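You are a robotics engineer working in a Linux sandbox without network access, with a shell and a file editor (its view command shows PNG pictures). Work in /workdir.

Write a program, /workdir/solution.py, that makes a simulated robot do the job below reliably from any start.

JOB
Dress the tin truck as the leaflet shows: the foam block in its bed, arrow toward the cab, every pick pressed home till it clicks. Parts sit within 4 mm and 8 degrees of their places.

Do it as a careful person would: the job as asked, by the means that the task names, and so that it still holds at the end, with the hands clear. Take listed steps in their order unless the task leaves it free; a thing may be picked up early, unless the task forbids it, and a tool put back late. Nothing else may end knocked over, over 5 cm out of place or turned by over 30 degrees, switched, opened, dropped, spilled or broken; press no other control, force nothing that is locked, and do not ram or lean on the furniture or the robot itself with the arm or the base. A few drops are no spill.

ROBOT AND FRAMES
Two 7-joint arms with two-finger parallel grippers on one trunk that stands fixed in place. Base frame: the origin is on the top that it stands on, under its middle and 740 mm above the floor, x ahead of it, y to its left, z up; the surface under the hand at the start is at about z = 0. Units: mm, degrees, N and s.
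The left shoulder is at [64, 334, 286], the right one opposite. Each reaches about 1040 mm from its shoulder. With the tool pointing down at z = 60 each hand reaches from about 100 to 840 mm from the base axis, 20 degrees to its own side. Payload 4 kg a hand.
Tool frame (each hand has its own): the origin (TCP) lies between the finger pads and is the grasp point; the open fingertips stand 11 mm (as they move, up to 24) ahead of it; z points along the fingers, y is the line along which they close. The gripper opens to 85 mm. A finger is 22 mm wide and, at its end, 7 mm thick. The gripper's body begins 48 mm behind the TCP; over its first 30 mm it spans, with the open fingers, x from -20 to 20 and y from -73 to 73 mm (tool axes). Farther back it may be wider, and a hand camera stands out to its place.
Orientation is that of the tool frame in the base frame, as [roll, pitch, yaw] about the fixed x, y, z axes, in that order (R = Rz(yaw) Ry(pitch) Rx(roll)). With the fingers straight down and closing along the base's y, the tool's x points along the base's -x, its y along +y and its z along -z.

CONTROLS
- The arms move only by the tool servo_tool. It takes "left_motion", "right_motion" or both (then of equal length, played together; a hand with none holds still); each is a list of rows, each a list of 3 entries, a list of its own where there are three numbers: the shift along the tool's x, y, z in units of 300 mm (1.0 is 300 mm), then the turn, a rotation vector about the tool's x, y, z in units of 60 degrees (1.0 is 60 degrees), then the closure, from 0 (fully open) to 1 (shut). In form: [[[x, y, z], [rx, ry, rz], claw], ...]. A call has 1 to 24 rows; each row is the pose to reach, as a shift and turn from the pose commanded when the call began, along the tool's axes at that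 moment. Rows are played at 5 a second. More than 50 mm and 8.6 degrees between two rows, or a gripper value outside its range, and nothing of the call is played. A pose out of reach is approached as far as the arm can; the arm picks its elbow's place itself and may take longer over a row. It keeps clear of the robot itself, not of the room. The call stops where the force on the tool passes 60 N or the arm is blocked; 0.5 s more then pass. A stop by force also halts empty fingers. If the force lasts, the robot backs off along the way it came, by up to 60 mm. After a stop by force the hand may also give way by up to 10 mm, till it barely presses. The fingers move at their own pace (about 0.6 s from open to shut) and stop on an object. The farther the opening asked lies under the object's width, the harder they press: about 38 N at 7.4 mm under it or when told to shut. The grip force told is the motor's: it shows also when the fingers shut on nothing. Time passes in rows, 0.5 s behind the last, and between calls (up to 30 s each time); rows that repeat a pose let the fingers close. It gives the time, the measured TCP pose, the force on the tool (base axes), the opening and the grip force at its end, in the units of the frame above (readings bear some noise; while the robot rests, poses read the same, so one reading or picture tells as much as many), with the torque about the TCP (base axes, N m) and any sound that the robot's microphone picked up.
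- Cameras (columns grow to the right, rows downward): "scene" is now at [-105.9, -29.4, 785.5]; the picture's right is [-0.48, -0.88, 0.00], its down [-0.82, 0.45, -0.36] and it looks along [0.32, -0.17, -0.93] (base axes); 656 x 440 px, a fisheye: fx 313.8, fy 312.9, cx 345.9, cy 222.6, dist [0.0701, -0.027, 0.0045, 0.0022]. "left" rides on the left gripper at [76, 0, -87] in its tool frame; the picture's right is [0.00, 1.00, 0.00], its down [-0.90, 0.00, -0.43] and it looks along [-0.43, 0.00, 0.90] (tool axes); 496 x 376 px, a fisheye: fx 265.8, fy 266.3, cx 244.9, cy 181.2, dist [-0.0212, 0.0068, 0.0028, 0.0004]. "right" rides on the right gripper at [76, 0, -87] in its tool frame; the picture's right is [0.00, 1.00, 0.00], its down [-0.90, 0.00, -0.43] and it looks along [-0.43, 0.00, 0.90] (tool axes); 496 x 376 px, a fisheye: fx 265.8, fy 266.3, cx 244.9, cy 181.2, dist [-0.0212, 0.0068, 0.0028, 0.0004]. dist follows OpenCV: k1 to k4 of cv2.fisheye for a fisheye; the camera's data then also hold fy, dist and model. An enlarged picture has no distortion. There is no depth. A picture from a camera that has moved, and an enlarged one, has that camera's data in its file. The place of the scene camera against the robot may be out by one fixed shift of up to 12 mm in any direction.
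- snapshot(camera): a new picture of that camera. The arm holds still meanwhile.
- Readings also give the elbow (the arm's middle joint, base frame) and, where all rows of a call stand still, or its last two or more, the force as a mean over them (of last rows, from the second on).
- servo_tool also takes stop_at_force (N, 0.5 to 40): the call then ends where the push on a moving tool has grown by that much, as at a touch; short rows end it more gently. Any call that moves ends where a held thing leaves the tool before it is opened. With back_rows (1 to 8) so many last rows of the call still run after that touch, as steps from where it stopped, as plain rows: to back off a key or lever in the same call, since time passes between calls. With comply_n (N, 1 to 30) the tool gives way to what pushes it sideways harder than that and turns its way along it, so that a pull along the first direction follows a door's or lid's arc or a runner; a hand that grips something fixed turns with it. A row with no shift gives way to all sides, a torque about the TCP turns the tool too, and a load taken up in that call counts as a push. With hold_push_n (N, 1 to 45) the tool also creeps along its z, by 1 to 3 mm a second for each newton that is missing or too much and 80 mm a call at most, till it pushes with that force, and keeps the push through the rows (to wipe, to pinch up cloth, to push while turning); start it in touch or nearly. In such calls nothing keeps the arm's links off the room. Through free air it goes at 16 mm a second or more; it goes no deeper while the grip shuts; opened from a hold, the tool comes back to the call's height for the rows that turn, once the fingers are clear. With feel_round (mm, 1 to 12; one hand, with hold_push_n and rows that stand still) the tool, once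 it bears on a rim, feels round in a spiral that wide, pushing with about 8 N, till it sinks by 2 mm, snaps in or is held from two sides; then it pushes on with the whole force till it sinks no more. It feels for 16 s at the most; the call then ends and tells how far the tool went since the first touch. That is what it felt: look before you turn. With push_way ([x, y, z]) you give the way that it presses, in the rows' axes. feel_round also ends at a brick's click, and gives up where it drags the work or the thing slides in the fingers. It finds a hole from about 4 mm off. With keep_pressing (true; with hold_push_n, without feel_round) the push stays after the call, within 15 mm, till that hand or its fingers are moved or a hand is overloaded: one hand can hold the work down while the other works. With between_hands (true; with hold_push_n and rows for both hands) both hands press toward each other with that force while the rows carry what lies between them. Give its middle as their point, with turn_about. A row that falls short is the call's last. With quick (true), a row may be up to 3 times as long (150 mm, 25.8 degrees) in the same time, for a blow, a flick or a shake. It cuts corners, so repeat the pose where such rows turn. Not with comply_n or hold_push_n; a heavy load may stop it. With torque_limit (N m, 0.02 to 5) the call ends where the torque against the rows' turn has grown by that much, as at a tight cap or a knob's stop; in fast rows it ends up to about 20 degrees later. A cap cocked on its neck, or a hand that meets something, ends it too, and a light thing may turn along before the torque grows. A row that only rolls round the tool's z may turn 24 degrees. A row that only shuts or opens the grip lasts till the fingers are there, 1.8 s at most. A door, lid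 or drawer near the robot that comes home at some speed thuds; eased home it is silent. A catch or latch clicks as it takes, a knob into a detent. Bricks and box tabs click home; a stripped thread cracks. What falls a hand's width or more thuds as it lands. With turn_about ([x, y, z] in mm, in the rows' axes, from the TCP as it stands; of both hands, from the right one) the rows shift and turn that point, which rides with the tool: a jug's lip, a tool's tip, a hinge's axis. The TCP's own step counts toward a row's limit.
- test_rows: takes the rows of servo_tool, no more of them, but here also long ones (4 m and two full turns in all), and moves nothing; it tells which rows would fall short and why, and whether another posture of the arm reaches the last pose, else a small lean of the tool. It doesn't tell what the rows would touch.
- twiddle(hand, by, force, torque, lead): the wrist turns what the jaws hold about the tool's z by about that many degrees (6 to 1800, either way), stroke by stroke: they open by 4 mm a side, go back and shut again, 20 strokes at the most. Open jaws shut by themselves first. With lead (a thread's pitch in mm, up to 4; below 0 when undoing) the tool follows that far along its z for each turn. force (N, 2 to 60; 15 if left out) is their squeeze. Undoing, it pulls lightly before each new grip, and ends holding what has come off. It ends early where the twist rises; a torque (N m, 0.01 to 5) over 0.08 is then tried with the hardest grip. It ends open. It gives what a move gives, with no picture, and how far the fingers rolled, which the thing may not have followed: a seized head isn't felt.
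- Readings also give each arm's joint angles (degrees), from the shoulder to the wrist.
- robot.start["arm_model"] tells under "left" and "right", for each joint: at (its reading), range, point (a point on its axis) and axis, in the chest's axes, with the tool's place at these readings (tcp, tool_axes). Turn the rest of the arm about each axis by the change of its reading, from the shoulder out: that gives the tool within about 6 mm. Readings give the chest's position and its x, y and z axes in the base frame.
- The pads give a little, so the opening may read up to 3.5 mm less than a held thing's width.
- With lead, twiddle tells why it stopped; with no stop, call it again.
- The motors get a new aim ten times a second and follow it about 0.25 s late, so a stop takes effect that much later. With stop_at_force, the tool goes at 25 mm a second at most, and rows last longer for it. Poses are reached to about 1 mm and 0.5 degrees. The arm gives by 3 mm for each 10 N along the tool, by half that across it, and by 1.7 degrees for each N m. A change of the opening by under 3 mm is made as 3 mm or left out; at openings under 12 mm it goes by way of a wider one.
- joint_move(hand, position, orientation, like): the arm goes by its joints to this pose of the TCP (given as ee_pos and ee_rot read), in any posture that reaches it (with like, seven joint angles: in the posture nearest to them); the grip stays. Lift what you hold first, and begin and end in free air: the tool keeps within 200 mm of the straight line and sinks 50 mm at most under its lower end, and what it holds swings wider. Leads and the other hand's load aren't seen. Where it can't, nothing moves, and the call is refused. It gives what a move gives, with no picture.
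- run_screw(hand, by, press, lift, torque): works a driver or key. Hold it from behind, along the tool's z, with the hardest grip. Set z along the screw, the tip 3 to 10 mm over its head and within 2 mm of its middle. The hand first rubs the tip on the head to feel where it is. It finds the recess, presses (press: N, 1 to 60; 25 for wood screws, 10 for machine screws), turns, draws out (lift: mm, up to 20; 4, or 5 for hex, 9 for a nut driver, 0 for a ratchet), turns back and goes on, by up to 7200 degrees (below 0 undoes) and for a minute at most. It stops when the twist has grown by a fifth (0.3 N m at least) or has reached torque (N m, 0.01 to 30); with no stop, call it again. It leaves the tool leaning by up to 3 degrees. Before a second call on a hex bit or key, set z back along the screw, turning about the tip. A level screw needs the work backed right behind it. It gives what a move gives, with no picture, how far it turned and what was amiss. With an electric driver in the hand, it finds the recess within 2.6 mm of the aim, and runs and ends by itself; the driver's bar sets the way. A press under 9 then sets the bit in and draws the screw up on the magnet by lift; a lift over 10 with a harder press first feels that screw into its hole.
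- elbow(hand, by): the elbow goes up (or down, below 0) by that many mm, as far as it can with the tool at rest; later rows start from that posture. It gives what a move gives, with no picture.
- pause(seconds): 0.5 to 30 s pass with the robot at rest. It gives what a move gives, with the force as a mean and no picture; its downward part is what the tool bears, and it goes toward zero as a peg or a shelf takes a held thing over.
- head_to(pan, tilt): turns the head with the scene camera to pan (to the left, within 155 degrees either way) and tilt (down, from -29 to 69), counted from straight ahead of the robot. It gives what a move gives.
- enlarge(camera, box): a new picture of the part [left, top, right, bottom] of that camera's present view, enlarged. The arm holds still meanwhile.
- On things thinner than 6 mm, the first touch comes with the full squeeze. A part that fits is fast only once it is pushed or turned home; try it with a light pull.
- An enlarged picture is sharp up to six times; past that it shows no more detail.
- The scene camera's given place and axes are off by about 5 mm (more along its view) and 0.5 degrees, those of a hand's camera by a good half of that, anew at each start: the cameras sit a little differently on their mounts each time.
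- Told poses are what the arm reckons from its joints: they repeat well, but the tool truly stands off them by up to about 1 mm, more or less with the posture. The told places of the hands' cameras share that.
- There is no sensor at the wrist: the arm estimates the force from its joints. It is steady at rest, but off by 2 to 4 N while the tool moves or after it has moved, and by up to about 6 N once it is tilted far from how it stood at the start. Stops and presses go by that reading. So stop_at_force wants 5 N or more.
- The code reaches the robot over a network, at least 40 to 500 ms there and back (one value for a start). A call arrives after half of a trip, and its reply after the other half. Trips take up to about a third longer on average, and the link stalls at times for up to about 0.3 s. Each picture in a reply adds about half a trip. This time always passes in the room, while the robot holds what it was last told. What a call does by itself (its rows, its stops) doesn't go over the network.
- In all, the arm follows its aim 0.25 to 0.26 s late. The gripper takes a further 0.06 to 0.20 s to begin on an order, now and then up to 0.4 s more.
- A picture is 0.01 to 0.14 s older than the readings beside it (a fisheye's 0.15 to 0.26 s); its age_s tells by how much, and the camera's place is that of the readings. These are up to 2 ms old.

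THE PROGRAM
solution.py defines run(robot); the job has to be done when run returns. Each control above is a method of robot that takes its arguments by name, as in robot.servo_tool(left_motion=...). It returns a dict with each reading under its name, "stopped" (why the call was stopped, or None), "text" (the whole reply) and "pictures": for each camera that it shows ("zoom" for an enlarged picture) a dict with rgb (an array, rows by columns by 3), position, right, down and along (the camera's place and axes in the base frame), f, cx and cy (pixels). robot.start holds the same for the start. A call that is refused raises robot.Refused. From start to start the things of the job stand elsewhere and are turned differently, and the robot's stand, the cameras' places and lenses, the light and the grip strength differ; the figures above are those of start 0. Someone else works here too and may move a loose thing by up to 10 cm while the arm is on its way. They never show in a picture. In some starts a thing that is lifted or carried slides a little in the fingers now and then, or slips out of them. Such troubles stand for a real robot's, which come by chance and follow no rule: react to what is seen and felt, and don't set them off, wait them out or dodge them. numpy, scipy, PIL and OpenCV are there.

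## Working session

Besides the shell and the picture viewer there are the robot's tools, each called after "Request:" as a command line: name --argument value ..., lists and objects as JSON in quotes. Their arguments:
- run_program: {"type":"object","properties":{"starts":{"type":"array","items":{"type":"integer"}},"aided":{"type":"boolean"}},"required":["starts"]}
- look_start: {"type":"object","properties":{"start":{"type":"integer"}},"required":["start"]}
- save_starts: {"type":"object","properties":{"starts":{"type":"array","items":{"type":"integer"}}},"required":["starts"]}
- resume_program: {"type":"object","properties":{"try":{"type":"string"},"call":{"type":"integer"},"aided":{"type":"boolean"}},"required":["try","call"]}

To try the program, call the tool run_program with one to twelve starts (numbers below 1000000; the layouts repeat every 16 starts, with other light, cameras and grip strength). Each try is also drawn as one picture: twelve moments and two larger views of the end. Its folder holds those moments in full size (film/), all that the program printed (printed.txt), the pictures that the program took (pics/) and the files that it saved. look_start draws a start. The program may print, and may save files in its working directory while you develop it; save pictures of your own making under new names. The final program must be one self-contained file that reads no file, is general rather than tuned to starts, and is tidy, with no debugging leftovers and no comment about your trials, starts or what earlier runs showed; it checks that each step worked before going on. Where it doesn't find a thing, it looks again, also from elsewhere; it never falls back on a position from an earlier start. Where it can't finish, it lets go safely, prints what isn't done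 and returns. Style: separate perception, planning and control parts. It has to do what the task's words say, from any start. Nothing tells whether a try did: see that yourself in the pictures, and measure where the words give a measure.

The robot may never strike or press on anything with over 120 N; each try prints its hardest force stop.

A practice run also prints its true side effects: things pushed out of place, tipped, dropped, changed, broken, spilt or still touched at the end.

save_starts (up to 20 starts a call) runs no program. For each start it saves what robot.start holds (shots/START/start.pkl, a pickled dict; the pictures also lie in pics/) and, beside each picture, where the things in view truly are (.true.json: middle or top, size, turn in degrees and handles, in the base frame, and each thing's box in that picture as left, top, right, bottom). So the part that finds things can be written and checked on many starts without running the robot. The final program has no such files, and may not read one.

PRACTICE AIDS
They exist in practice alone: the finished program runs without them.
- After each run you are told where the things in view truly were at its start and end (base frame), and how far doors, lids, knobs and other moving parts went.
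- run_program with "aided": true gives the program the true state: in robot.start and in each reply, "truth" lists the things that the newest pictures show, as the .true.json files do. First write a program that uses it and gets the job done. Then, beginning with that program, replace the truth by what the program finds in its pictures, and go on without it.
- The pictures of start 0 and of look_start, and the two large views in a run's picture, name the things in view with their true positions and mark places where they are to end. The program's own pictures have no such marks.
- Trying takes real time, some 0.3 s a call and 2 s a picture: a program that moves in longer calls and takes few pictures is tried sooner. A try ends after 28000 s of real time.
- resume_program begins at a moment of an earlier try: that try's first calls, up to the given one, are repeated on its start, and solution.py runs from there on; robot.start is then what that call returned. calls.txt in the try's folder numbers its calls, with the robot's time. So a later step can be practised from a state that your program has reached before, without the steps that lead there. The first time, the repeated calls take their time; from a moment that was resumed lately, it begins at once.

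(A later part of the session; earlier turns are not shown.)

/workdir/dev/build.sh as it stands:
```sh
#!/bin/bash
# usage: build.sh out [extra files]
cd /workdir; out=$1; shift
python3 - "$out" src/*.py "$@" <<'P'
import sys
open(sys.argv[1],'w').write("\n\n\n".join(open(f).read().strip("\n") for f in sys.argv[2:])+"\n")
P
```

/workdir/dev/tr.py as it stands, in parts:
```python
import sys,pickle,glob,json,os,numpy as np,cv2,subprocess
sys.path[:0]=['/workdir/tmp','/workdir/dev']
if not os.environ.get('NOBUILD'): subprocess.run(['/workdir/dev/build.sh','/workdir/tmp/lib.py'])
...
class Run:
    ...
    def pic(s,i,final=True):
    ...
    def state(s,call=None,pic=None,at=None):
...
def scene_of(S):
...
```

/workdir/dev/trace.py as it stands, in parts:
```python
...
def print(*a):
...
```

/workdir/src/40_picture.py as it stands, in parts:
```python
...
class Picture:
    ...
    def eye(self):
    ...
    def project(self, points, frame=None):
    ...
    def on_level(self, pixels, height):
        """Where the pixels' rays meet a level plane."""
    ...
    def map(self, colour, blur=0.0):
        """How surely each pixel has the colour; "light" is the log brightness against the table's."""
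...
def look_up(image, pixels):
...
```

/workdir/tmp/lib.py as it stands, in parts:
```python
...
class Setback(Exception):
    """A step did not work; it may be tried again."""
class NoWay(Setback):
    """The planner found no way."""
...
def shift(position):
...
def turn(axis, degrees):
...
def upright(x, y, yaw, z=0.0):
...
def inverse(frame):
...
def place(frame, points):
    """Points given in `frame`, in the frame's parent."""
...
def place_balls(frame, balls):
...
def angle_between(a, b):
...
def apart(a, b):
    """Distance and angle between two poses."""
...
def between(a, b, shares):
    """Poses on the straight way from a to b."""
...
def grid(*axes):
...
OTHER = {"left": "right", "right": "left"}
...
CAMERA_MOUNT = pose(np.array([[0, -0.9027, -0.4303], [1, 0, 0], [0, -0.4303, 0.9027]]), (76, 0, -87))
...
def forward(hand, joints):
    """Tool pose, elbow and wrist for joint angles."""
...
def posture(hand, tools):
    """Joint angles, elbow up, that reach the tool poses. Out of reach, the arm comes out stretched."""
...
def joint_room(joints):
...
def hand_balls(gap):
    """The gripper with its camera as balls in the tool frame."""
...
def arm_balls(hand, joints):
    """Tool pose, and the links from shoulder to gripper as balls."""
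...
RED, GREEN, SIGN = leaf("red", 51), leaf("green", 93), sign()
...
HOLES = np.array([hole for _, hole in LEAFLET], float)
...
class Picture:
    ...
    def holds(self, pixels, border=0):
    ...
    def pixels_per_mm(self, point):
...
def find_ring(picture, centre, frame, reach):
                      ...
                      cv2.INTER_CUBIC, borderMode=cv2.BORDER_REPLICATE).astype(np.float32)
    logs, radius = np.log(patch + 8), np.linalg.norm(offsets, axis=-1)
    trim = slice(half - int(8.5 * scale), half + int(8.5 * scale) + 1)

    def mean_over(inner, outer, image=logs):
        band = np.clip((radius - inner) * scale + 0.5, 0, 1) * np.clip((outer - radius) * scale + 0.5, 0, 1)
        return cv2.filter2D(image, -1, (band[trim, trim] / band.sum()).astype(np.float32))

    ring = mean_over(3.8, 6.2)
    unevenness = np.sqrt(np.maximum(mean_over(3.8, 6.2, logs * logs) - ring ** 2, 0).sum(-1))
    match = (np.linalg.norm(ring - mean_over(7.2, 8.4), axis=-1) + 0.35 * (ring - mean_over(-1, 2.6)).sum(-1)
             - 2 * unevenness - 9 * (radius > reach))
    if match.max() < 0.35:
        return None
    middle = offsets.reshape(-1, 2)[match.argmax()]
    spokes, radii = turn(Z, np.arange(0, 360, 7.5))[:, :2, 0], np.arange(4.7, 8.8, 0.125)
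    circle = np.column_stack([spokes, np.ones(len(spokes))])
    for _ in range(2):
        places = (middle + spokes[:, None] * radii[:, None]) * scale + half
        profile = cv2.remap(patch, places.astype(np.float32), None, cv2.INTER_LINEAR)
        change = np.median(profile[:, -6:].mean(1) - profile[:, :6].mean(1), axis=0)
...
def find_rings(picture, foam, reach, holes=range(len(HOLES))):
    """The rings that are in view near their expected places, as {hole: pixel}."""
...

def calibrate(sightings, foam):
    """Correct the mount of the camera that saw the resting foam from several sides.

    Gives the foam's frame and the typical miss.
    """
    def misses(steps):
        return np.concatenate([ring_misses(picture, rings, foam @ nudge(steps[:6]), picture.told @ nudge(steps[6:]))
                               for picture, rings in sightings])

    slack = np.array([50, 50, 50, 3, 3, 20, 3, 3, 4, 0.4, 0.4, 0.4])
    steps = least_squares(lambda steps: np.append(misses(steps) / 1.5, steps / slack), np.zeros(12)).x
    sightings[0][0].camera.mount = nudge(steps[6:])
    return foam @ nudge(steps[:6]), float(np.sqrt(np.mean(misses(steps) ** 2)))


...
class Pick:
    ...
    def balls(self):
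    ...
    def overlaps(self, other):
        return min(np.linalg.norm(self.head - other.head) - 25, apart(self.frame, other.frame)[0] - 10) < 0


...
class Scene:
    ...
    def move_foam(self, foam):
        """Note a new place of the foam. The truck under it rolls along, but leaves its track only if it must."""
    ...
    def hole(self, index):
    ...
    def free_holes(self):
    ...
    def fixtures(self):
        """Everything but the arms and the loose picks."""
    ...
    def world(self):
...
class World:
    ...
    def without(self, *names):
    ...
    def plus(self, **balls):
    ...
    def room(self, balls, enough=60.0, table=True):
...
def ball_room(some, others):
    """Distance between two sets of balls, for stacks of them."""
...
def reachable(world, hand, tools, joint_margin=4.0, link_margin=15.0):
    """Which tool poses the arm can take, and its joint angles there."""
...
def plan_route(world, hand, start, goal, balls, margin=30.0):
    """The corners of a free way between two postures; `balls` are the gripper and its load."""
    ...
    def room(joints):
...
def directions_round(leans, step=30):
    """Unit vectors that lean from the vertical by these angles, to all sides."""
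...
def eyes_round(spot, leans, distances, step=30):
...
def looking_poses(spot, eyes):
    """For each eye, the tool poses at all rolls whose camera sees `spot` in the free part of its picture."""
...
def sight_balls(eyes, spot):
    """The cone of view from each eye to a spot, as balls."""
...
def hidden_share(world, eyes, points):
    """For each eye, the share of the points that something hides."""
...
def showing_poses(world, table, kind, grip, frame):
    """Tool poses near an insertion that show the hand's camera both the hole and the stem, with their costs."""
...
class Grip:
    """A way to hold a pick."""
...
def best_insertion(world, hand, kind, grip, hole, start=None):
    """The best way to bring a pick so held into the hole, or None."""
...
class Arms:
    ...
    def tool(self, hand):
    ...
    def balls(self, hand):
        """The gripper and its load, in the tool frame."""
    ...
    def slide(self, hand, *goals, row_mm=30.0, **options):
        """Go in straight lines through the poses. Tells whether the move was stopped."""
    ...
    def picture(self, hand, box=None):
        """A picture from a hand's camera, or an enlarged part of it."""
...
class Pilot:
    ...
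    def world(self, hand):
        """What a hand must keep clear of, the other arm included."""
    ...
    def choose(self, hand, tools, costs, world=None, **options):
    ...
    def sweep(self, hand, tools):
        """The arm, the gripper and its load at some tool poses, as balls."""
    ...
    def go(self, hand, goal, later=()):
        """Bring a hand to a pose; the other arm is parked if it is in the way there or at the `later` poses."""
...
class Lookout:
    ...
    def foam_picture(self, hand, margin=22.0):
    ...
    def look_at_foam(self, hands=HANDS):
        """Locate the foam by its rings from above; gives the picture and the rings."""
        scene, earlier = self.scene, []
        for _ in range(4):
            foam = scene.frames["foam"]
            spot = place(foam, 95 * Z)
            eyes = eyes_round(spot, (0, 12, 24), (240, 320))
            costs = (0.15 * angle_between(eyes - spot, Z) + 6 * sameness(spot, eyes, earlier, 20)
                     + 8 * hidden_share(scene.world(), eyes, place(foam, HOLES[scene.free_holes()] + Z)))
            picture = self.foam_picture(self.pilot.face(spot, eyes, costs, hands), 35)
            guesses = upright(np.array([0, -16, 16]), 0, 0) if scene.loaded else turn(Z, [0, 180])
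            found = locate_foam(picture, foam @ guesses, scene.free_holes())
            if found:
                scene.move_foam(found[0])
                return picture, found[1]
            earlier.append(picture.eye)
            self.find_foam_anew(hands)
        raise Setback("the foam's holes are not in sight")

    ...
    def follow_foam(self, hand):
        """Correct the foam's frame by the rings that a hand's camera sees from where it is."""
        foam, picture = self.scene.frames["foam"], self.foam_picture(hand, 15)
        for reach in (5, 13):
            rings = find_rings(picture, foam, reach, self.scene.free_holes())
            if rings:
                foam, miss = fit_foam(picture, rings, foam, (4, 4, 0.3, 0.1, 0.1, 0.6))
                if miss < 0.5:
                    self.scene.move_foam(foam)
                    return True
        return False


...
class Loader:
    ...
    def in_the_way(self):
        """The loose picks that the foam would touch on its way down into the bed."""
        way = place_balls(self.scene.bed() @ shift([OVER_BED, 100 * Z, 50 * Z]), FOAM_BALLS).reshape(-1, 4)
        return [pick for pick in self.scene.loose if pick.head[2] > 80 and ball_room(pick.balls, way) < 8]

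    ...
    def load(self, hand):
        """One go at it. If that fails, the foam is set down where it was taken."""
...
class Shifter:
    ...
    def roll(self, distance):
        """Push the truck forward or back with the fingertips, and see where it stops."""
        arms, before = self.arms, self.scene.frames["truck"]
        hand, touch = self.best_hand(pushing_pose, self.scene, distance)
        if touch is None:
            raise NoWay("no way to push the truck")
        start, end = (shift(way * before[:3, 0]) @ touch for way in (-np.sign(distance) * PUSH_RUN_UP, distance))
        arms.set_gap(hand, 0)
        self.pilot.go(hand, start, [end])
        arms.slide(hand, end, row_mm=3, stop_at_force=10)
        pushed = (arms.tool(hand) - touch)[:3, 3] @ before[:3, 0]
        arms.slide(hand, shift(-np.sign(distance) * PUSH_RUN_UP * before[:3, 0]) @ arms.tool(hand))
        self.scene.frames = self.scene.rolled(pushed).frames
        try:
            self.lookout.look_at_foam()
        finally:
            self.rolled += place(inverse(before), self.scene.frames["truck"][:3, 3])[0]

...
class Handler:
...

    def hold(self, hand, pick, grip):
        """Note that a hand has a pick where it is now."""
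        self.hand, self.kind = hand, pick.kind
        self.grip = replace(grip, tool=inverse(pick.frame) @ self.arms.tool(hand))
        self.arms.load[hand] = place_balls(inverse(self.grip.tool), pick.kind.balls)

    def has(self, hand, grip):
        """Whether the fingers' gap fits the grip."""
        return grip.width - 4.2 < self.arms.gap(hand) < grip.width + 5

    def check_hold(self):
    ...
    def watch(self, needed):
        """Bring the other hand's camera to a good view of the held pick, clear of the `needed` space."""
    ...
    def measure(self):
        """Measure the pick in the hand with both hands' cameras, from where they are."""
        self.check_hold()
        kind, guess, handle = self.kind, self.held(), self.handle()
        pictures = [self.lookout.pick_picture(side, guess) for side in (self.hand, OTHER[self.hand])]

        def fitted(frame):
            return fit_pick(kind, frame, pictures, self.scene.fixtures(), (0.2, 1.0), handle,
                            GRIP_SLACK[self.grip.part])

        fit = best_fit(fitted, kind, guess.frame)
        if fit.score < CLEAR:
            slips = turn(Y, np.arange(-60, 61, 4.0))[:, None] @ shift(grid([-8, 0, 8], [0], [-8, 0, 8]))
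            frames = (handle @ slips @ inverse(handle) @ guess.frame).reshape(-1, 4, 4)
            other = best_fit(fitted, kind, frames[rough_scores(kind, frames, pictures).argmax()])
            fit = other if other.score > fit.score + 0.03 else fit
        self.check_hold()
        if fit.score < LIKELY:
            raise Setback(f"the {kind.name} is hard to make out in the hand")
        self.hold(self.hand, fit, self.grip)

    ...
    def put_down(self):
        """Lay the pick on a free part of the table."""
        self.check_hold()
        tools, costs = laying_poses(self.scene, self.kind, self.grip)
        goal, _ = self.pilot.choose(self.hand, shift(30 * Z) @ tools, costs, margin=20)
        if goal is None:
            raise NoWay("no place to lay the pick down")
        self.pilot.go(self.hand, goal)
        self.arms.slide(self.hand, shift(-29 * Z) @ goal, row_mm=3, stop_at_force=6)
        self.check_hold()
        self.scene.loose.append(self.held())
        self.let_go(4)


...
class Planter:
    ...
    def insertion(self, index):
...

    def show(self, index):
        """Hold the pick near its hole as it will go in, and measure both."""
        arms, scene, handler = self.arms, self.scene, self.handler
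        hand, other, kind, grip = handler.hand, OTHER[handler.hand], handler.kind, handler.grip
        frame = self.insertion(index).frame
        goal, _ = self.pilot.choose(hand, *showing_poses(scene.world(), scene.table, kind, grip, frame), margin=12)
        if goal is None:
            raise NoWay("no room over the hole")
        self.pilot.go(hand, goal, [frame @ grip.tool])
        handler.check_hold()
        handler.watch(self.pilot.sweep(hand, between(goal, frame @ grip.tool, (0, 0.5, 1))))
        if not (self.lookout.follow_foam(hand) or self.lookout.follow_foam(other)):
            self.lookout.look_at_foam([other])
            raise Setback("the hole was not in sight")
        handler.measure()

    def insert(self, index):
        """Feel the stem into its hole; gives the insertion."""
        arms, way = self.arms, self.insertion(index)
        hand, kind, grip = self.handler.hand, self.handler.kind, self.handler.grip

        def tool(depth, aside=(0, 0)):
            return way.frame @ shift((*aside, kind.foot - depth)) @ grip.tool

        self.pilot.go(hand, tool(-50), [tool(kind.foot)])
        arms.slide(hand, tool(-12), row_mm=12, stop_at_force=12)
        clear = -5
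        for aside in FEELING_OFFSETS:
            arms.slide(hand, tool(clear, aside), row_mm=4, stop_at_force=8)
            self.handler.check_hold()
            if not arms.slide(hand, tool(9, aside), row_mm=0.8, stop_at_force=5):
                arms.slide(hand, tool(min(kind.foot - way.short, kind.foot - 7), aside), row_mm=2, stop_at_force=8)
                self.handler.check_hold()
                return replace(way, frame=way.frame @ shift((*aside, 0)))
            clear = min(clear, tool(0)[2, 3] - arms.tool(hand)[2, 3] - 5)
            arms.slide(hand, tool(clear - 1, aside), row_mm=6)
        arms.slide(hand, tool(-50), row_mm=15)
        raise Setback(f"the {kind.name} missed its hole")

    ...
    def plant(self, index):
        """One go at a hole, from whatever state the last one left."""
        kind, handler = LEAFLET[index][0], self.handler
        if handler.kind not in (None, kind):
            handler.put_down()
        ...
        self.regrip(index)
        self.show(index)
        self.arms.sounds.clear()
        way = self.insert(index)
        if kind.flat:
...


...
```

View /workdir/tmp/s.png

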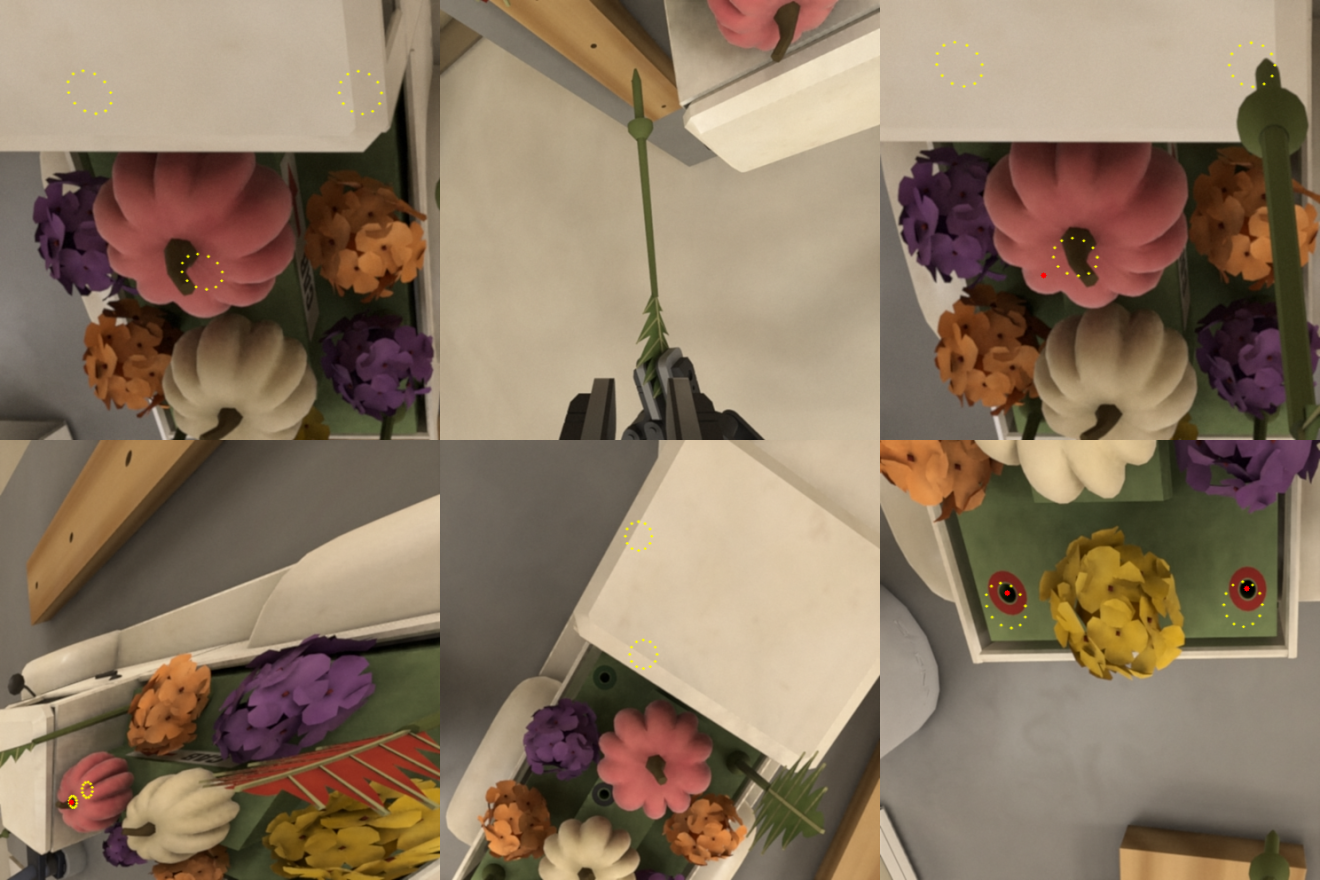

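```bash
cd /workdir && sed -n '/^class Picture/,$p' src/40_picture.py | head -90; cat > tmp/a.py <<'E'
from tr import *
rows=[]
for n,run in ((58,'023'),(56,'023'),(62,'023'),(41,'022'),(46,'022'),(42,'022'),(40,'022')):
    R=Run(n,run)
    for i,m in enumerate(R.meta):
        S=R.state(pic=i) if i>=R.states[0]['pic'] else None
        if S is None or not S['loaded'] or m['lens'] is not None: continue
        t=[t for t in m['truth'] if 'floral' in t['name'] and t['call']==m['call']]
        if not t: continue
        t=t[0]; foam=upright(*t['centre'][:2],t['yaw'])@shift(46*Z); sc=scene_of(S); sc.move_foam(foam); p=R.pic(i); W=sc.fixtures().without('foam')
        for h,u in find_rings(p,foam,13,sc.free_holes()).items():
            c=p.on_level(u[None],HOLES[h][2]+46)[0]; off=np.linalg.norm(c-place(foam,HOLES[h]))
            def col(r,nn=24): return look_up(p.rgb.astype('f4'),p.project(c+r*directions_round([90],15)))
            lum=lambda r:np.median(col(r).sum(-1))
            fo=look_up(p.map('foam'),p.project(c+8.2*directions_round([90],15)))
            hid=hidden_share(W,p.eye[None],place(foam,HOLES[h])+6*directions_round([90],60)+Z)[0]
            rows.append((n,i,h,off,lum(1.2)/lum(5.3),lum(1.2)/lum(8.2),np.nanmean(fo),hid,angle_between(p.eye-c,Z)))
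rows=np.array(rows); np.save('tmp/rings.npy',rows); np.set_printoptions(precision=2)
good=rows[:,3]<2.5; print(len(rows),good.sum())
for h in range(12):
    r=rows[good&(rows[:,2]==h)]
    if len(r): print(h,len(r),np.percentile(r[:,4],[50,95,100]),np.percentile(r[:,5],[50,95,100]),np.percentile(r[:,6],[0,5,50]),np.percentile(r[:,7],[50,95,100]))
print(rows[~good])
E
export OMP_NUM_THREADS=1; time PYTHONPATH=$PYTHONPATH:dev python tmp/a.py
```

```text
class Picture:
    """A picture with its camera's place and lens, and the robot's parts (as balls) that may hide things in it."""

    def __init__(self, data, camera, robot_balls):
        self.rgb, self.camera, self.robot_balls = np.asarray(data["rgb"]), camera, robot_balls
        axes = Rotation.from_matrix(np.array([data["right"], data["down"], data["along"]], float).T).as_matrix()
        self.told = pose(axes, data["position"])
        self.focal = np.array([data["f"], data.get("fy", data["f"])], float)
        self.middle = np.array([data["cx"], data["cy"]], float)
        self.lens = np.array(data["dist"]) if data.get("model") == "fisheye" else None
        self.size = np.array(self.rgb.shape[1::-1])

    @property
    def frame(self):
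        return self.told @ self.camera.mount

    @property
    def eye(self):
        return self.frame[:3, 3]

    def _lens_factor(self, angle):
        return np.polyval(np.append(self.lens[::-1], 1), angle * angle)

    def project(self, points, frame=None):
        frame = self.frame if frame is None else frame
        local = (points - frame[:3, 3]) @ frame[:3, :3]
        if self.lens is None:
            scale = 1 / np.maximum(local[..., 2], 1e-3)
        else:
            off = np.maximum(np.hypot(local[..., 0], local[..., 1]), 1e-6)
            angle = np.arctan2(off, local[..., 2])
            scale = angle * self._lens_factor(angle) / off
        return local[..., :2] * scale[..., None] * self.focal + self.middle

    def rays(self, pixels):
        flat = (np.asarray(pixels, float) - self.middle) / self.focal
        if self.lens is None:
            depth = np.ones(flat.shape[:-1])
        else:
            angle = off = np.maximum(np.linalg.norm(flat, axis=-1), 1e-6)
            for _ in range(6):
                angle = off / self._lens_factor(angle)
            depth = off / np.tan(angle)
        return unit(np.concatenate([flat, depth[..., None]], -1)) @ self.frame[:3, :3].T

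    def on_level(self, pixels, height):
        """Where the pixels' rays meet a level plane."""
        rays = self.rays(pixels)
        return self.eye + rays * ((height - self.eye[2]) / np.minimum(rays[..., 2:], -1e-3))

    def aim(self, height):
        """Where the middle of the view meets a level plane."""
        ray = self.rays(self.size / (2, 2 if self.lens is None else 3.4))
        return self.eye + ray * (self.eye[2] - height) / max(0.3, -ray[2])

    def holds(self, pixels, border=0):
        return ((pixels >= border) & (pixels <= self.size - 1 - border)).all(-1)

    def pixels_per_mm(self, point):
        return self.focal[0] / np.linalg.norm(point - self.eye)

    def sees(self, point, border=0):
        """Whether a point lies in the picture, above the part that the fingers hide."""
        pixel = self.project(point)
        return self.holds(pixel, border) & ((self.lens is None) | (pixel[..., 1] < FINGER_ROW))

    def logs(self):
        return np.log(cv2.GaussianBlur(self.rgb.astype(np.float32), (0, 0), 0.7) + 6)

    def chroma(self):
        return -np.diff(self.logs(), axis=-1)

    def cells(self):
        cells = np.clip((self.chroma() - self.camera.grey - CHROMA_LOW) / CHROMA_STEP, 0, CHROMA_CELLS - 1)
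        return (cells.astype(int) @ (CHROMA_CELLS, 1)).astype(np.uint16)

    def map(self, colour, blur=0.0):
        """How surely each pixel has the colour; "light" is the log brightness against the table's."""
        return colour_map(self, colour, round(blur))

    def read(self, colours, points, blur=0.0):
        """Map values at points (..., sample, k, 3) with one colour for each sample; nan outside the picture."""
        pixels, values = self.project(points), np.empty(points.shape[:-1], np.float32)
        for colour in set(colours):
            some = np.asarray(colours) == colour
            values[..., some, :] = look_up(self.map(colour, blur), pixels[..., some, :, :])
        return values


927 770
0 31 [0.14 0.29 0.47] [0.18 0.37 0.57] [0.02 0.02 0.03] [0.   0.   0.17]
1 22 [0.1  0.27 0.31] [0.13 0.35 0.4 ] [0.02 0.02 0.04] [0. 0. 0.]
2 34 [0.14 0.52 0.68] [0.12 0.46 0.59] [0.25 0.31 0.48] [0. 0. 0.]
3 36 [0.19 0.36 0.37] [0.17 0.33 0.35] [0.12 0.21 0.32] [0. 0. 0.]
4 54 [nan nan nan] [nan nan nan] [0.03 0.04 0.41] [0. 0. 0.]
5 54 [nan nan nan] [nan nan nan] [0.22 0.24 0.52] [0. 0. 0.]
6 59 [nan nan nan] [nan nan nan] [0.03 0.04 0.42] [0.   0.   0.67]
7 97 [0.16 0.66 0.94] [nan nan nan] [0.01 0.03 0.23] [0.   0.17 0.33]
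8 170 [0.19 0.75 0.81] [0.13 0.51 0.62] [0.01 0.02 0.08] [0.   0.   0.33]
9 44 [0.26 0.72 0.81] [nan nan nan] [0.14 0.15 0.31] [0.   0.33 0.5 ]
10 59 [0.32 0.77 0.83] [nan nan nan] [0.14 0.22 0.44] [0.   0.18 0.33]
11 110 [0.42 1.13 1.36] [nan nan nan] [0.09 0.17 0.4 ] [0.   0.17 0.33]
[[58.   41.    7.   ...  0.62  0.   33.26]
 [58.   43.    5.   ...  0.68  0.   57.46]
 [58.   63.    3.   ...  0.56  0.    9.8 ]
 ...
 [40.   43.    5.   ...  0.4   0.   51.68]
 [40.   43.    6.   ...  0.16  0.   53.72]
 [40.   43.   11.   ...  0.25  0.   54.33]]
real	0m32.987s
user	0m30.677s
sys	0m1.057s
```

```bash
cd /workdir && cat > tmp/b.py <<'E'
import numpy as np
np.set_printoptions(precision=2,suppress=True,linewidth=200,threshold=99999)
r=np.load('tmp/rings.npy'); bad=r[r[:,3]>=2.5]; print(len(bad),(bad[:,3]>4).sum()); print(bad[bad[:,3]>4][:45])
g=r[r[:,3]<2.5]
for lo,hi in ((0,20),(20,35),(35,45),(45,90)):
    s=g[(g[:,8]>=lo)&(g[:,8]<hi)]; print(lo,len(s),np.nanpercentile(s[:,4],[50,90,99]),np.nanpercentile(s[:,5],[50,90,99,100]))
E
python tmp/b.py
```

```text
157 48
[[ 58.   128.    11.    12.93   1.01   1.04   0.01   1.    35.42]
 [ 62.   118.    11.     8.13   1.09   1.1    0.02   0.5   20.18]
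 [ 41.    45.     0.     4.07   0.02   0.02   0.6    0.    18.97]
 [ 41.    45.     1.     4.24   0.06   0.08   0.6    0.    32.52]
 [ 41.    45.     3.     4.69   0.06   0.06   0.7    0.    26.67]
 [ 41.    45.     6.     4.43   0.03   0.03   0.85   0.    20.83]
 [ 41.    45.    11.     4.19   0.14   0.06   0.77   0.    26.99]
 [ 41.    46.     1.     4.07   0.03   0.04   0.08   0.    32.51]
 [ 41.    46.     3.     4.57   0.04   0.03   0.6    0.    26.67]
 [ 41.    46.     6.     4.31   0.02   0.03   0.55   0.    20.84]
 [ 41.    46.    11.     4.04   0.08   0.03   0.78   0.    26.98]
 [ 41.    53.     0.     4.19   0.15   0.19   0.12   0.    21.82]
 [ 41.    53.     2.     4.19   0.15   0.13   0.66   0.    25.6 ]
 [ 41.    61.     1.     9.3    0.05   0.06   0.08   0.    55.38]
 [ 41.    61.     5.     9.27   0.04   0.08   0.33   0.33  56.38]
 [ 41.    61.     8.     9.8    0.12   0.09   0.26   0.    58.25]
 [ 41.    61.    11.     8.84   0.18   0.08   0.61   0.67  54.28]
 [ 41.   126.     0.     4.65   0.19   0.25   0.03   0.    23.38]
 [ 41.   126.     2.     4.45   0.29   0.25   0.48   0.    21.21]
 [ 41.   126.     6.     4.21   0.18   0.21   0.1    0.    21.58]
 [ 41.   126.     7.     4.4    0.32   0.21   0.15   0.    20.8 ]
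 [ 41.   134.     3.     4.4    0.21   0.19   0.59   0.    28.15]
 [ 41.   163.     7.     6.25   0.07   0.05   0.76   0.    29.31]
 [ 41.   246.     4.     5.56   0.09   0.12   0.75   0.    33.73]
 [ 41.   246.     8.     5.44   0.3    0.21   0.59   0.    41.34]
 [ 41.   259.     1.     4.03   0.22   0.28   0.61   0.    40.12]
 [ 41.   259.     8.     4.16   0.3    0.21   0.6    0.    44.46]
 [ 41.   262.     1.     4.33   0.12   0.15   0.61   0.    48.47]
 [ 41.   262.     4.     4.36   0.2    0.18   0.64   0.    55.76]
 [ 41.   262.     8.     4.66   0.19   0.13   0.63   0.    53.14]
 [ 41.   270.     3.     4.66   0.08   0.07   0.82   0.    24.93]
 [ 41.   270.     6.     4.71   0.03   0.03   0.89   0.    15.46]
 [ 41.   270.    11.     4.06   0.1    0.04   0.81   0.    19.84]
 [ 41.   285.     4.     5.31   0.19   0.24   0.49   0.    50.68]
 [ 41.   285.     5.     5.17   0.18   0.31   0.64   0.    51.9 ]
 [ 41.   285.     6.     4.49   0.32   0.39   0.49   0.    50.17]
 [ 41.   285.     7.     6.04   0.37   0.27   0.47   0.    54.69]
 [ 41.   285.     8.     4.64   0.29   0.21   0.51   0.    45.86]
 [ 41.   285.    11.     4.52   0.76   0.31   0.64   0.    49.02]
 [ 41.   294.     8.     4.57   0.05   0.03   0.81   0.    22.36]
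 [ 41.   320.    11.     4.64   0.19   0.09   0.62   0.    42.77]
 [ 41.   321.    11.     4.61   0.1    0.04   0.66   0.    38.29]
 [ 41.   342.     7.     8.68   0.37   0.28   0.14   0.    59.84]
 [ 41.   356.     7.     4.15   0.38   0.26   0.17   0.    21.12]
 [ 41.   356.    11.     4.1    0.84   0.38   0.42   0.    18.53]]
0 255 [0.12 0.38 0.72] [0.1  0.23 0.35 0.42]
20 306 [0.17 0.51 0.79] [0.15 0.33 0.44 0.49]
35 86 [0.2  0.66 0.92] [0.2  0.37 0.61 0.66]
45 123 [0.42 0.8  1.3 ] [0.39 0.55 0.62 0.63]
```

```bash
cd /workdir && cat > tmp/e.py <<'E'
import sys; sys.path.insert(0,'/workdir/dev'); from ed import *
sub('42','''    ring = mean_over(3.8, 6.2)
''','''    hole, ring, surround = mean_over(-1, 2.6), mean_over(3.8, 6.2), mean_over(7.2, 8.4)
''')
sub('42','''    match = (np.linalg.norm(ring - mean_over(7.2, 8.4), axis=-1) + 0.35 * (ring - mean_over(-1, 2.6)).sum(-1)
             - 2 * unevenness - 9 * (radius > reach))
''','''    match = np.linalg.norm(ring - surround, axis=-1) + 0.35 * (ring - hole).sum(-1) - 2 * unevenness
    match[(radius > reach) | ((surround - hole).mean(-1) < 0.15)] = 0
''')
sub('42','''def calibrate(sightings''','''def foam_by_heads(picture, foam, home):
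    """A rough new frame of the foam if the heads of the picks that are `home` show it far off; else None."""
    heads = [(kind.colour, HOLES[index] + kind.head * Z) for index, kind in home.items() if not kind.flat]
    if len(heads) < 3:
        return None
    steps = grid(np.arange(-120, 121, 6), np.arange(-120, 121, 6), [-10, 0, 10])
    frames, blur = foam @ upright(*steps.T), 7 * picture.pixels_per_mm(foam[:3, 3])
    match = sum(np.nan_to_num(look_up(picture.map(colour, blur), picture.project(place(frames, head))), nan=0.15)
                for colour, head in heads)
    near = np.hypot(steps[:, 0], steps[:, 1]) < 15
    return frames[match.argmax()] if match.max() > match[near].max() + 0.8 else None


def calibrate(sightings''')
sub('44','''        return min(np.linalg.norm(self.head - other.head) - 25, apart(self.frame, other.frame)[0] - 10) < 0
''','''        return (np.linalg.norm(self.head - other.head) < 25 or apart(self.frame, other.frame)[0] < 10
                or np.linalg.norm(self.middle - other.middle) < 12)
''')
sub('72','''if pick.head[2] > 80 and ball_room(pick.balls, way) < 8]''','''if pick.balls[:, 2].max() > 90 and ball_room(pick.balls, way) < 8]''')
E
python tmp/e.py; cat > tmp/a.py <<'E'
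from tr import *
tot=0
for n,run in ((58,'023'),(56,'023'),(62,'023'),(41,'022'),(46,'022'),(42,'022'),(40,'022')):
    R=Run(n,run); cnt=0
    for i,m in enumerate(R.meta):
        S=R.state(pic=i) if i>=R.states[0]['pic'] else None
        if S is None or not S['loaded'] or m['lens'] is not None: continue
        t=[t for t in m['truth'] if 'floral' in t['name'] and t['call']==m['call']]
        if not t: continue
        t=t[0]; foam=upright(*t['centre'][:2],t['yaw'])@shift(46*Z); sc=scene_of(S); p=R.pic(i)
        tot+=len(find_rings(p,foam,13,sc.free_holes()))
        if len(sc.home)>=3 and p.holds(p.project(place(foam,HOLES))).mean()>0.8:
            cnt+=1
            r=foam_by_heads(p,foam,sc.home)
            if r is not None: print('false alarm',n,i,(r-foam)[:3,3],len(sc.home))
            out=[]
            for d in ((70,0),(-52,33),(30,0),(0,-60)):
                r=foam_by_heads(p,foam@shift((*d,0)),sc.home); out.append('-' if r is None else '%.0f'%apart(r,foam)[0])
            if n in (56,62): print(n,i,len(sc.home),'%.0f'%angle_between(p.eye-foam[:3,3],Z),out)
    print(n,cnt)
print(tot)
E
export OMP_NUM_THREADS=1; time PYTHONPATH=$PYTHONPATH:dev python tmp/a.py
```

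```text
false alarm 58 115 [  6. -42.   0.] 8
58 12
56 81 5 15 ['15', '18', '17', '17']
56 89 6 16 ['2', '5', '0', '0']
56 94 7 1 ['10', '10', '8', '8']
56 98 7 29 ['6', '4', '6', '6']
56 119 9 24 ['12', '15', '12', '12']
56 125 10 15 ['10', '9', '-', '8']
56 126 10 19 ['6', '4', '6', '6']
56 128 10 25 ['13', '9', '-', '12']
56 139 10 8 ['7', '4', '6', '6']
false alarm 56 144 [-19.  -29.4   0. ] 10
56 144 10 47 ['34', '37', '35', '35']
56 10
62 95 6 16 ['2', '5', '6', '6']
62 101 7 24 ['4', '9', '6', '6']
62 107 7 48 ['34', '35', '32', '32']
62 114 8 0 ['10', '10', '12', '12']
62 118 8 17 ['7', '9', '6', '6']
62 120 8 22 ['10', '10', '13', '13']
62 126 9 6 ['10', '10', '8', '8']
62 127 9 29 ['14', '13', '22', '22']
62 128 9 18 ['6', '9', '6', '6']
62 131 10 71 ['-', '50', '-', '66']
62 134 10 24 ['12', '15', '12', '12']
62 140 11 77 ['-', '-', '-', '115']
62 141 11 77 ['-', '-', '-', '60']
62 13
41 19
46 27
false alarm 42 265 [-13.9 -33.7   0. ] 8
42 54
40 2
922
real	0m34.421s
user	0m33.839s
sys	0m0.488s
```

```bash
cd /workdir && cat > tmp/e.py <<'E'
import sys; sys.path.insert(0,'/workdir/dev'); from ed import *
sub('42','''    if len(heads) < 3:
''','''    if len(heads) < 3 or angle_between(picture.eye - foam[:3, 3], Z) > 30:
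''')
sub('42','7 * picture.pixels_per_mm(foam[:3, 3])','14 * picture.pixels_per_mm(foam[:3, 3])')
E
python tmp/e.py; export OMP_NUM_THREADS=1; time PYTHONPATH=$PYTHONPATH:dev python tmp/a.py
```

```text
58 12
56 81 5 15 ['15', '18', '17', '17']
56 89 6 16 ['2', '4', '0', '0']
56 94 7 1 ['2', '5', '0', '0']
56 98 7 29 ['2', '-', '6', '6']
56 119 9 24 ['6', '-', '6', '6']
56 125 10 15 ['2', '5', '0', '0']
56 126 10 19 ['2', '5', '0', '0']
56 128 10 25 ['-', '9', '6', '6']
56 139 10 8 ['7', '4', '6', '6']
56 144 10 47 ['-', '-', '-', '-']
56 10
62 95 6 16 ['2', '5', '6', '6']
62 101 7 24 ['4', '9', '6', '6']
62 107 7 48 ['-', '-', '-', '-']
62 114 8 0 ['2', '5', '6', '6']
62 118 8 17 ['6', '4', '6', '6']
62 120 8 22 ['-', '10', '12', '12']
62 126 9 6 ['2', '5', '6', '6']
62 127 9 29 ['6', '5', '8', '-']
62 128 9 18 ['6', '4', '6', '6']
62 131 10 71 ['-', '-', '-', '-']
62 134 10 24 ['10', '10', '8', '-']
62 140 11 77 ['-', '-', '-', '-']
62 141 11 77 ['-', '-', '-', '-']
62 13
41 19
46 27
42 54
40 2
922
real	0m40.334s
user	0m39.486s
sys	0m0.443s
```

```bash
cd /workdir && cat > tmp/e.py <<'E'
import sys; sys.path.insert(0,'/workdir/dev'); from ed import *
sub('70','''            guesses = upright(np.array([0, -16, 16]), 0, 0) if scene.loaded else turn(Z, [0, 180])
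''','''            moved = foam_by_heads(picture, foam, scene.home)
            if moved is not None:
                scene.move_foam(moved)
                continue
            guesses = upright(np.array([0, -16, 16]), 0, 0) if scene.loaded else turn(Z, [0, 180])
''')
sub('70','''        scene, earlier = self.scene, []
        for _ in range(4):
''','''        scene, earlier = self.scene, []
        for _ in range(5):
''')
cut('70','''        foam, picture = self.scene.frames["foam"], self.foam_picture(hand, 15)
''','''            if rings:
''','''        foam, picture, world = self.scene.frames["foam"], self.foam_picture(hand, 15), self.scene.fixtures()
        if foam_by_heads(picture, foam, self.scene.home) is not None:
            return False
        holes = [hole for hole in self.scene.free_holes()
                 if hidden_share(world, picture.eye[None], place(foam, HOLES[hole, None] + Z))[0] == 0]
        for reach in (5, 13):
            rings = find_rings(picture, foam, reach, holes)
''')
sub('73','''            self.lookout.look_at_foam()
''','''            if self.scene.free_holes():
                self.lookout.look_at_foam()
''')
cut('76','''    def show(self, index):
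''','''    def insert(self, index):
''','''    def show(self, index):
        """Hold the pick near its hole as it will go in, under both cameras; tells whether they see the foam's rings."""
        scene, handler = self.scene, self.handler
        hand, kind, grip, frame = handler.hand, handler.kind, handler.grip, self.insertion(index).frame
        goal, _ = self.pilot.choose(hand, *showing_poses(scene.world(), scene.table, kind, grip, frame), margin=20)
        if goal is None:
            raise NoWay("no room over the hole")
        self.pilot.go(hand, goal, [frame @ grip.tool])
        handler.check_hold()
        handler.watch(self.pilot.sweep(hand, between(goal, frame @ grip.tool, (0, 0.5, 1))))
        return self.lookout.follow_foam(hand) or self.lookout.follow_foam(OTHER[hand])

    def aim(self, index):
        """Measure both the hole and the pick in the hand."""
        if not self.show(index):
            self.lookout.look_at_foam([OTHER[self.handler.hand]])
            self.show(index)
        self.handler.measure()

''')
sub('76','''        self.show(index)
        self.arms.sounds''','''        self.aim(index)
        self.arms.sounds''')
sub('76','''        arms.slide(hand, tool(-12), row_mm=12, stop_at_force=12)
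        clear = -5
''','''        if arms.slide(hand, tool(-12), row_mm=12, stop_at_force=12):
            arms.slide(hand, shift(40 * Z) @ arms.tool(hand), row_mm=15)
            self.lookout.look_at_foam([OTHER[hand]])
            raise Setback(f"the {kind.name} met something over its hole")
        clear = -5
''')
E
python tmp/e.py; sed -n '590,606p' runs/023_start56/calls.txt | cut -c1-330; grep -h -B1 -A1 "stopped in row" runs/02[23]*/log.txt | grep -A1 " insert [0-9]" | grep "stopped" | cut -c1-170; cat src/54_grips.py | sed -n '/^def face_grips/,/^def head_grips/p'; ls dev
```

```text
590 1217.8 s joint_move
591 1224.9 s joint_move
592 1225.0 s enlarge
593 1225.1 s enlarge
594 1229.1 s joint_move
595 1233.0 s joint_move
596 1235.2 s servo_tool
597 1237.2 s servo_tool
598 1238.4 s servo_tool
599 1240.0 s servo_tool
600 1241.8 s servo_tool
601 1245.5 s joint_move
602 1248.5 s joint_move
603 1255.6 s joint_move
604 1265.4 s joint_move
605 1265.5 s enlarge
606 1265.7 s enlarge
1270.9 #611 p130     . l [ 198.7 -149.2  364.4] F [-4.3  0.   3.3] gap 8.4 31.2 stopped in row 2 (left hand): FORCE 
base.py
build.sh
d1.py
data.py
e1.py
e2.py
e3.py
e4.py
e5.py
e6.py
e7.py
ed.py
fake.py
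known.py
lg.sh
mkx.py
mos.py
show.py
sv.py
tr.py
trace.py
x1.py
x2.py
x3.py
x4.py
x5.py
```

```bash
cd /workdir && cat > tmp/e.py <<'E'
import sys; sys.path.insert(0,'/workdir/dev'); from ed import *
cut('74','''    def hold(self, hand, pick, grip):''','''    def has(self''','''    def hold(self, hand, pick, grip, measured=False):
        """Note that a hand has a pick where it is now. Till it is measured, a blade may sit askew between the pads."""
        self.hand, self.kind = hand, pick.kind
        self.grip = replace(grip, tool=inverse(pick.frame) @ self.arms.tool(hand))
        balls = place_balls(inverse(self.grip.tool), pick.kind.balls)
        if grip.part == "face" and not measured:
            balls[:, 3] += 0.09 * np.linalg.norm(balls[:, :3] - grip.middle, axis=1)
        self.arms.load[hand] = balls

''')
sub('74','self.hold(self.hand, fit, self.grip)','self.hold(self.hand, fit, self.grip, measured=True)')
sub('74','shift(30 * Z) @ tools, costs, margin=20)','shift(30 * Z) @ tools, costs, margin=14)')
sub('76','grip, frame), margin=20)','grip, frame), margin=12)')
E
python tmp/e.py; cat dev/fake.py | head -40; cat > tmp/a.py <<'E'
from tr import *
R=Run(56)
for m in R.moves:
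    if 637<m[8]<647 or 703<m[8]: print(m[8],m[0],m[1],m[3][:3,3].round(),m[2].round(),m[5].round(),m[7],m[9].round())
print([(S['at'],S['call']) for S in R.states if S['call']>630])
E
export OMP_NUM_THREADS=1; PYTHONPATH=$PYTHONPATH:dev python tmp/a.py; tail -12 runs/023_start56/log.txt | cut -c1-250 | head -3;  grep -A8 "^1457.5 #706 p145 plant" runs/023_start56/log.txt | cut -c1-250
```

```text
import sys,pickle,numpy as np,time
sys.path.insert(0,'/workdir')
import solution as S
from scipy.spatial.transform import Rotation as Rot
class Fake:
    class Refused(Exception): pass
    def __init__(s,n): s.start=pickle.load(open(f'/workdir/shots/{n}/start.pkl','rb')); s.r=dict(s.start); s.n=0
    def servo_tool(s,**k):
        h='left' if 'left_motion' in k else 'right'; rows=k[h+'_motion']
        T=S.pose(Rot.from_euler('xyz',s.r[h+'_ee_rot'],degrees=True).as_matrix(),s.r[h+'_ee_pos']); prev=T
        for r in rows:
            U=T@S.nudge(np.r_[np.array(r[0])*300,np.array(r[1])*60]); d,a=S.apart(prev,U); assert d<50 and a<8.6,(d,a); prev=U
        s.r[h+'_ee_pos']=U[:3,3]; s.r[h+'_ee_rot']=Rot.from_matrix(U[:3,:3]).as_euler('xyz',degrees=True); s.r[h+'_joint angles']=S.posture(h,U); s.r['time_s']+=0.2*len(rows)+.6
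        return s.r
    def elbow(s,**k): return s.r
    def snapshot(s,camera): return dict(s.start,truth=[])
    def enlarge(s,camera,box): return dict(pictures={'zoom':{}},truth=[])
if __name__=='__main__':
    import os; os.chdir('/workdir/tmp')
    for n in sys.argv[1:]:
        t=time.time(); S.run(Fake(int(n))); print(time.time()-t)
639 joint_move right [ 274. -267.  361.] [  2.  -9.   0. 106. -10.  89. 118.] [-55.  25.   0.  60.  -0.  95. 119.] None [10. 10.  3. 75. -1. 90. 23.]
640 joint_move left [469. 272. 420.] [10. 10.  3. 75. -1. 90. 23.] [62. 12. -3. 64.  2. 97. 28.] None [-55.  25.   0.  60.  -0.  95. 119.]
641 joint_move left [250. -55. 466.] [62. 12. -3. 64.  2. 97. 28.] [74. 14. -5. 72. -4. 95. 10.] None [-55.  25.   0.  60.  -0.  95. 119.]
642 joint_move left [122. -78. 409.] [74. 14. -5. 72. -4. 95. 10.] [80. 27.  2. 63. -6. 91. 10.] None [-55.  25.   0.  60.  -0.  95. 119.]
643 joint_move left [ 122. -168.  354.] [80. 27.  2. 63. -6. 91. 10.] [83. 16. -0. 79. -5. 85.  6.] None [-55.  25.   0.  60.  -0.  95. 119.]
644 joint_move left [  77. -100.  355.] [83. 16. -0. 79. -5. 85.  6.] [84. 23. -1. 59. -5. 98.  4.] None [-55.  25.   0.  60.  -0.  95. 119.]
645 joint_move left [  77. -145.  409.] [84. 23. -1. 59. -5. 98.  4.] [ 76.  26.   0.  49.  -6. 106.  11.] None [-55.  25.   0.  60.  -0.  95. 119.]
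646 joint_move left [ 145. -145.  440.] [ 76.  26.   0.  49.  -6. 106.  11.] [ 57.  16.  17.  54.   9. 108.  -5.] None [-55.  25.   0.  60.  -0.  95. 119.]
704 joint_move left [221. -30. 285.] [ 20.  39.   1. 120. -69.  92.  91.] [ 18.  29.  -1. 118. -69.  95.  79.] None [-54.  25.   1.  60.  -1.  95.   9.]
705 joint_move left [222. -29. 355.] [ 18.  29.  -1. 118. -69.  95.  79.] [67. 23. -3. 69. -3. 78. 20.] None [-54.  25.   1.  60.  -1.  95.   9.]
707 joint_move left [ 228. -179.  361.] [67. 23. -3. 69. -3. 78. 20.] [ 9. 10.  2. 75. -0. 90. 21.] None [-54.  25.   1.  60.  -1.  95.   9.]
708 joint_move right [ 342. -732.  386.] [-54.  25.   1.  60.  -1.  95.   9.] [-5.  7.  6. 82.  1. 96. 14.] stopped (right hand): the held thing left the tool; the commanded pose is now the measured one [ 9. 10.  2. 75. -0. 90. 21.]
[('plant', 638), ('regrip', 638), ('plant', 641), ('regrip', 641), ('plant', 642), ('regrip', 642), ('plant', 643), ('regrip', 643), ('plant', 644), ('regrip', 644), ('plant', 645), ('examine', 650), ('fetch', 654), ('aim_again', 657), ('regrip', 662), ('plant', 673), ('regrip', 673), ('measure', 677), ('insert', 679), ('plant', 697), ('regrip', 697), ('plant', 706), ('regrip', 706), ('end', 708)]
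    ~~~~~~~~~~~~~~^^
  File "solution.py", line 2852, in plant_all
    attempt(functools.partial(self.plant, index), tries)
1457.5 #706 p145 plant 11
1457.5 #706 p145  show 11
1457.5 #706 p145   park left
1464.9 #708 p145   joint_move right [-5.  7.  6. 82.  1. 96. 14.] [ 72. -23.  -0. 111.   5. 105.  20.] stopped (right hand): the held thing left the tool; the commanded pose is now the measured one thud
1464.9 #708 p145  !! show the right arm did not get to its goal
1464.9 #708 p145 !! plant the right arm did not get to its goal
1464.9 #708 p145 PRINT setback: the right arm did not get to its goal
1464.9 #708 p145 Traceback (most recent call last):
  File "solution.py", line 2796, in attempt
```

```bash
cd /workdir && cat > tmp/a.py <<'E'
from tr import *
R=Run(56)
for c in (641,642,644):
    S=R.state(call=c); sc=scene_of(S); h,k,g=S['held']; g=Grip(**g); J=S['joints']; T=forward(h,J[h])[0]; pick=Pick(GREEN,T@inverse(g.tool)); W=sc.world()
    way=best_insertion(W,h,GREEN,g,sc.hole(10),J[h])
    tl=between(T,way.frame@g.tool,(0,.5,1)); hb=np.vstack([hand_balls(8),place_balls(inverse(g.tool),GREEN.balls)])
    need=np.concatenate([arm_balls(h,posture(h,tl))[1],place_balls(tl,hb)],1).reshape(-1,4)
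    for dist in ((220,330),(440,)):
        eyes=eyes_round(pick.middle,(25,40,55,68,80),dist,20); tools=looking_poses(pick.middle,eyes).reshape(-1,4,4)
        W2=W.plus(holder=need); good,j=reachable(W2,'right',tools,8.,25.); room=W2.room(place_balls(tools,hand_balls(18)))
        s=ball_room(sight_balls((tools@CAMERA_MOUNT)[:,:3,3],pick.middle),arm_balls('right',j)[1])
        ok=good&(room>40)&(s>0)
        print(c,pick.middle,len(tools),(joint_room(j)>8).sum(),reachable(W,'right',tools,8.,25.)[0].sum(),good.sum(),(good&(room>40)).sum(),ok.sum())
        body=np.vstack([arm_balls(h,J[h])[1],place_balls(T,hb)])
        for i in np.flatnonzero(ok)[:3]:
            try: plan_route(W.plus(other=body),'right',J['right'],j[i],hand_balls(18)); print('route',j[i])
            except NoWay as e: print(e)
E
export OMP_NUM_THREADS=1; PYTHONPATH=$PYTHONPATH:dev python tmp/a.py; sed -n 646,665p runs/023_start56/log.txt | cut -c1-170 | grep -v inhand
```

```text
641 [121.9 -78.3 323.3] 4320 418 314 162 0 0
641 [121.9 -78.3 323.3] 2160 0 0 0 0 0
642 [ 121.8 -167.9  269.1] 4320 673 430 203 4 3
no free way for the right arm
no free way for the right arm
route [ 138.9   -0.5   -0.   109.6   20.8  100.8 -156.1]
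642 [ 121.8 -167.9  269.1] 2160 0 0 0 0 0
644 [  76.5 -145.3  324.1] 4320 142 70 10 0 0
644 [  76.5 -145.3  324.1] 2160 0 0 0 0 0
1411.1 #677 p140   measure
1411.1 #679 p142  insert 11
1415.5 #681 p142     . r [ 215.2 -213.2  295.5] F [-3.3 -2.   2.9] gap 6.1 29.5  
1416.5 #682 p142     . r [ 215.8 -212.6  289.2] F [-2.4 -1.4  1.7] gap 6.1 29.5  
1421.1 #683 p142     . r [ 214.9 -213.5  274.8] F [-1.8 -1.4  2.3] gap 6.1 29.3  
1422.7 #684 p142     . r [ 215.8 -212.3  267.1] F [-0.1 -0.5  3.6] gap 6.1 29.4  
1422.7 #684 p142  = insert <ins yaw-89 short0 c0.2> 
1422.7 #684 p142  push_home right [[ 215.4 -212.9  260. ] z[  1 -24 -97] x[ -1  97 -24]]
1424.5 #685 p142     . r [ 215.  -212.9  257.5] F [-2.7 -1.9  0.6] gap 6.1 29.9  
1432.3 #695 p142  = push_home False 
1435.7 #696 p142    . r [ 214.9 -212.7  290.3] F [-2.3 -1.   0.3] gap 6.1 29.2  
1439.0 #697 p142    . r [ 215.7 -212.9  329.8] F [-3.  -0.6  0.7] gap 6.1 29.4  
1439.0 #697 p142 !! plant the sign did not click
1439.0 #697 p142 PRINT setback: the sign did not click
1439.0 #697 p142 plant 11
```

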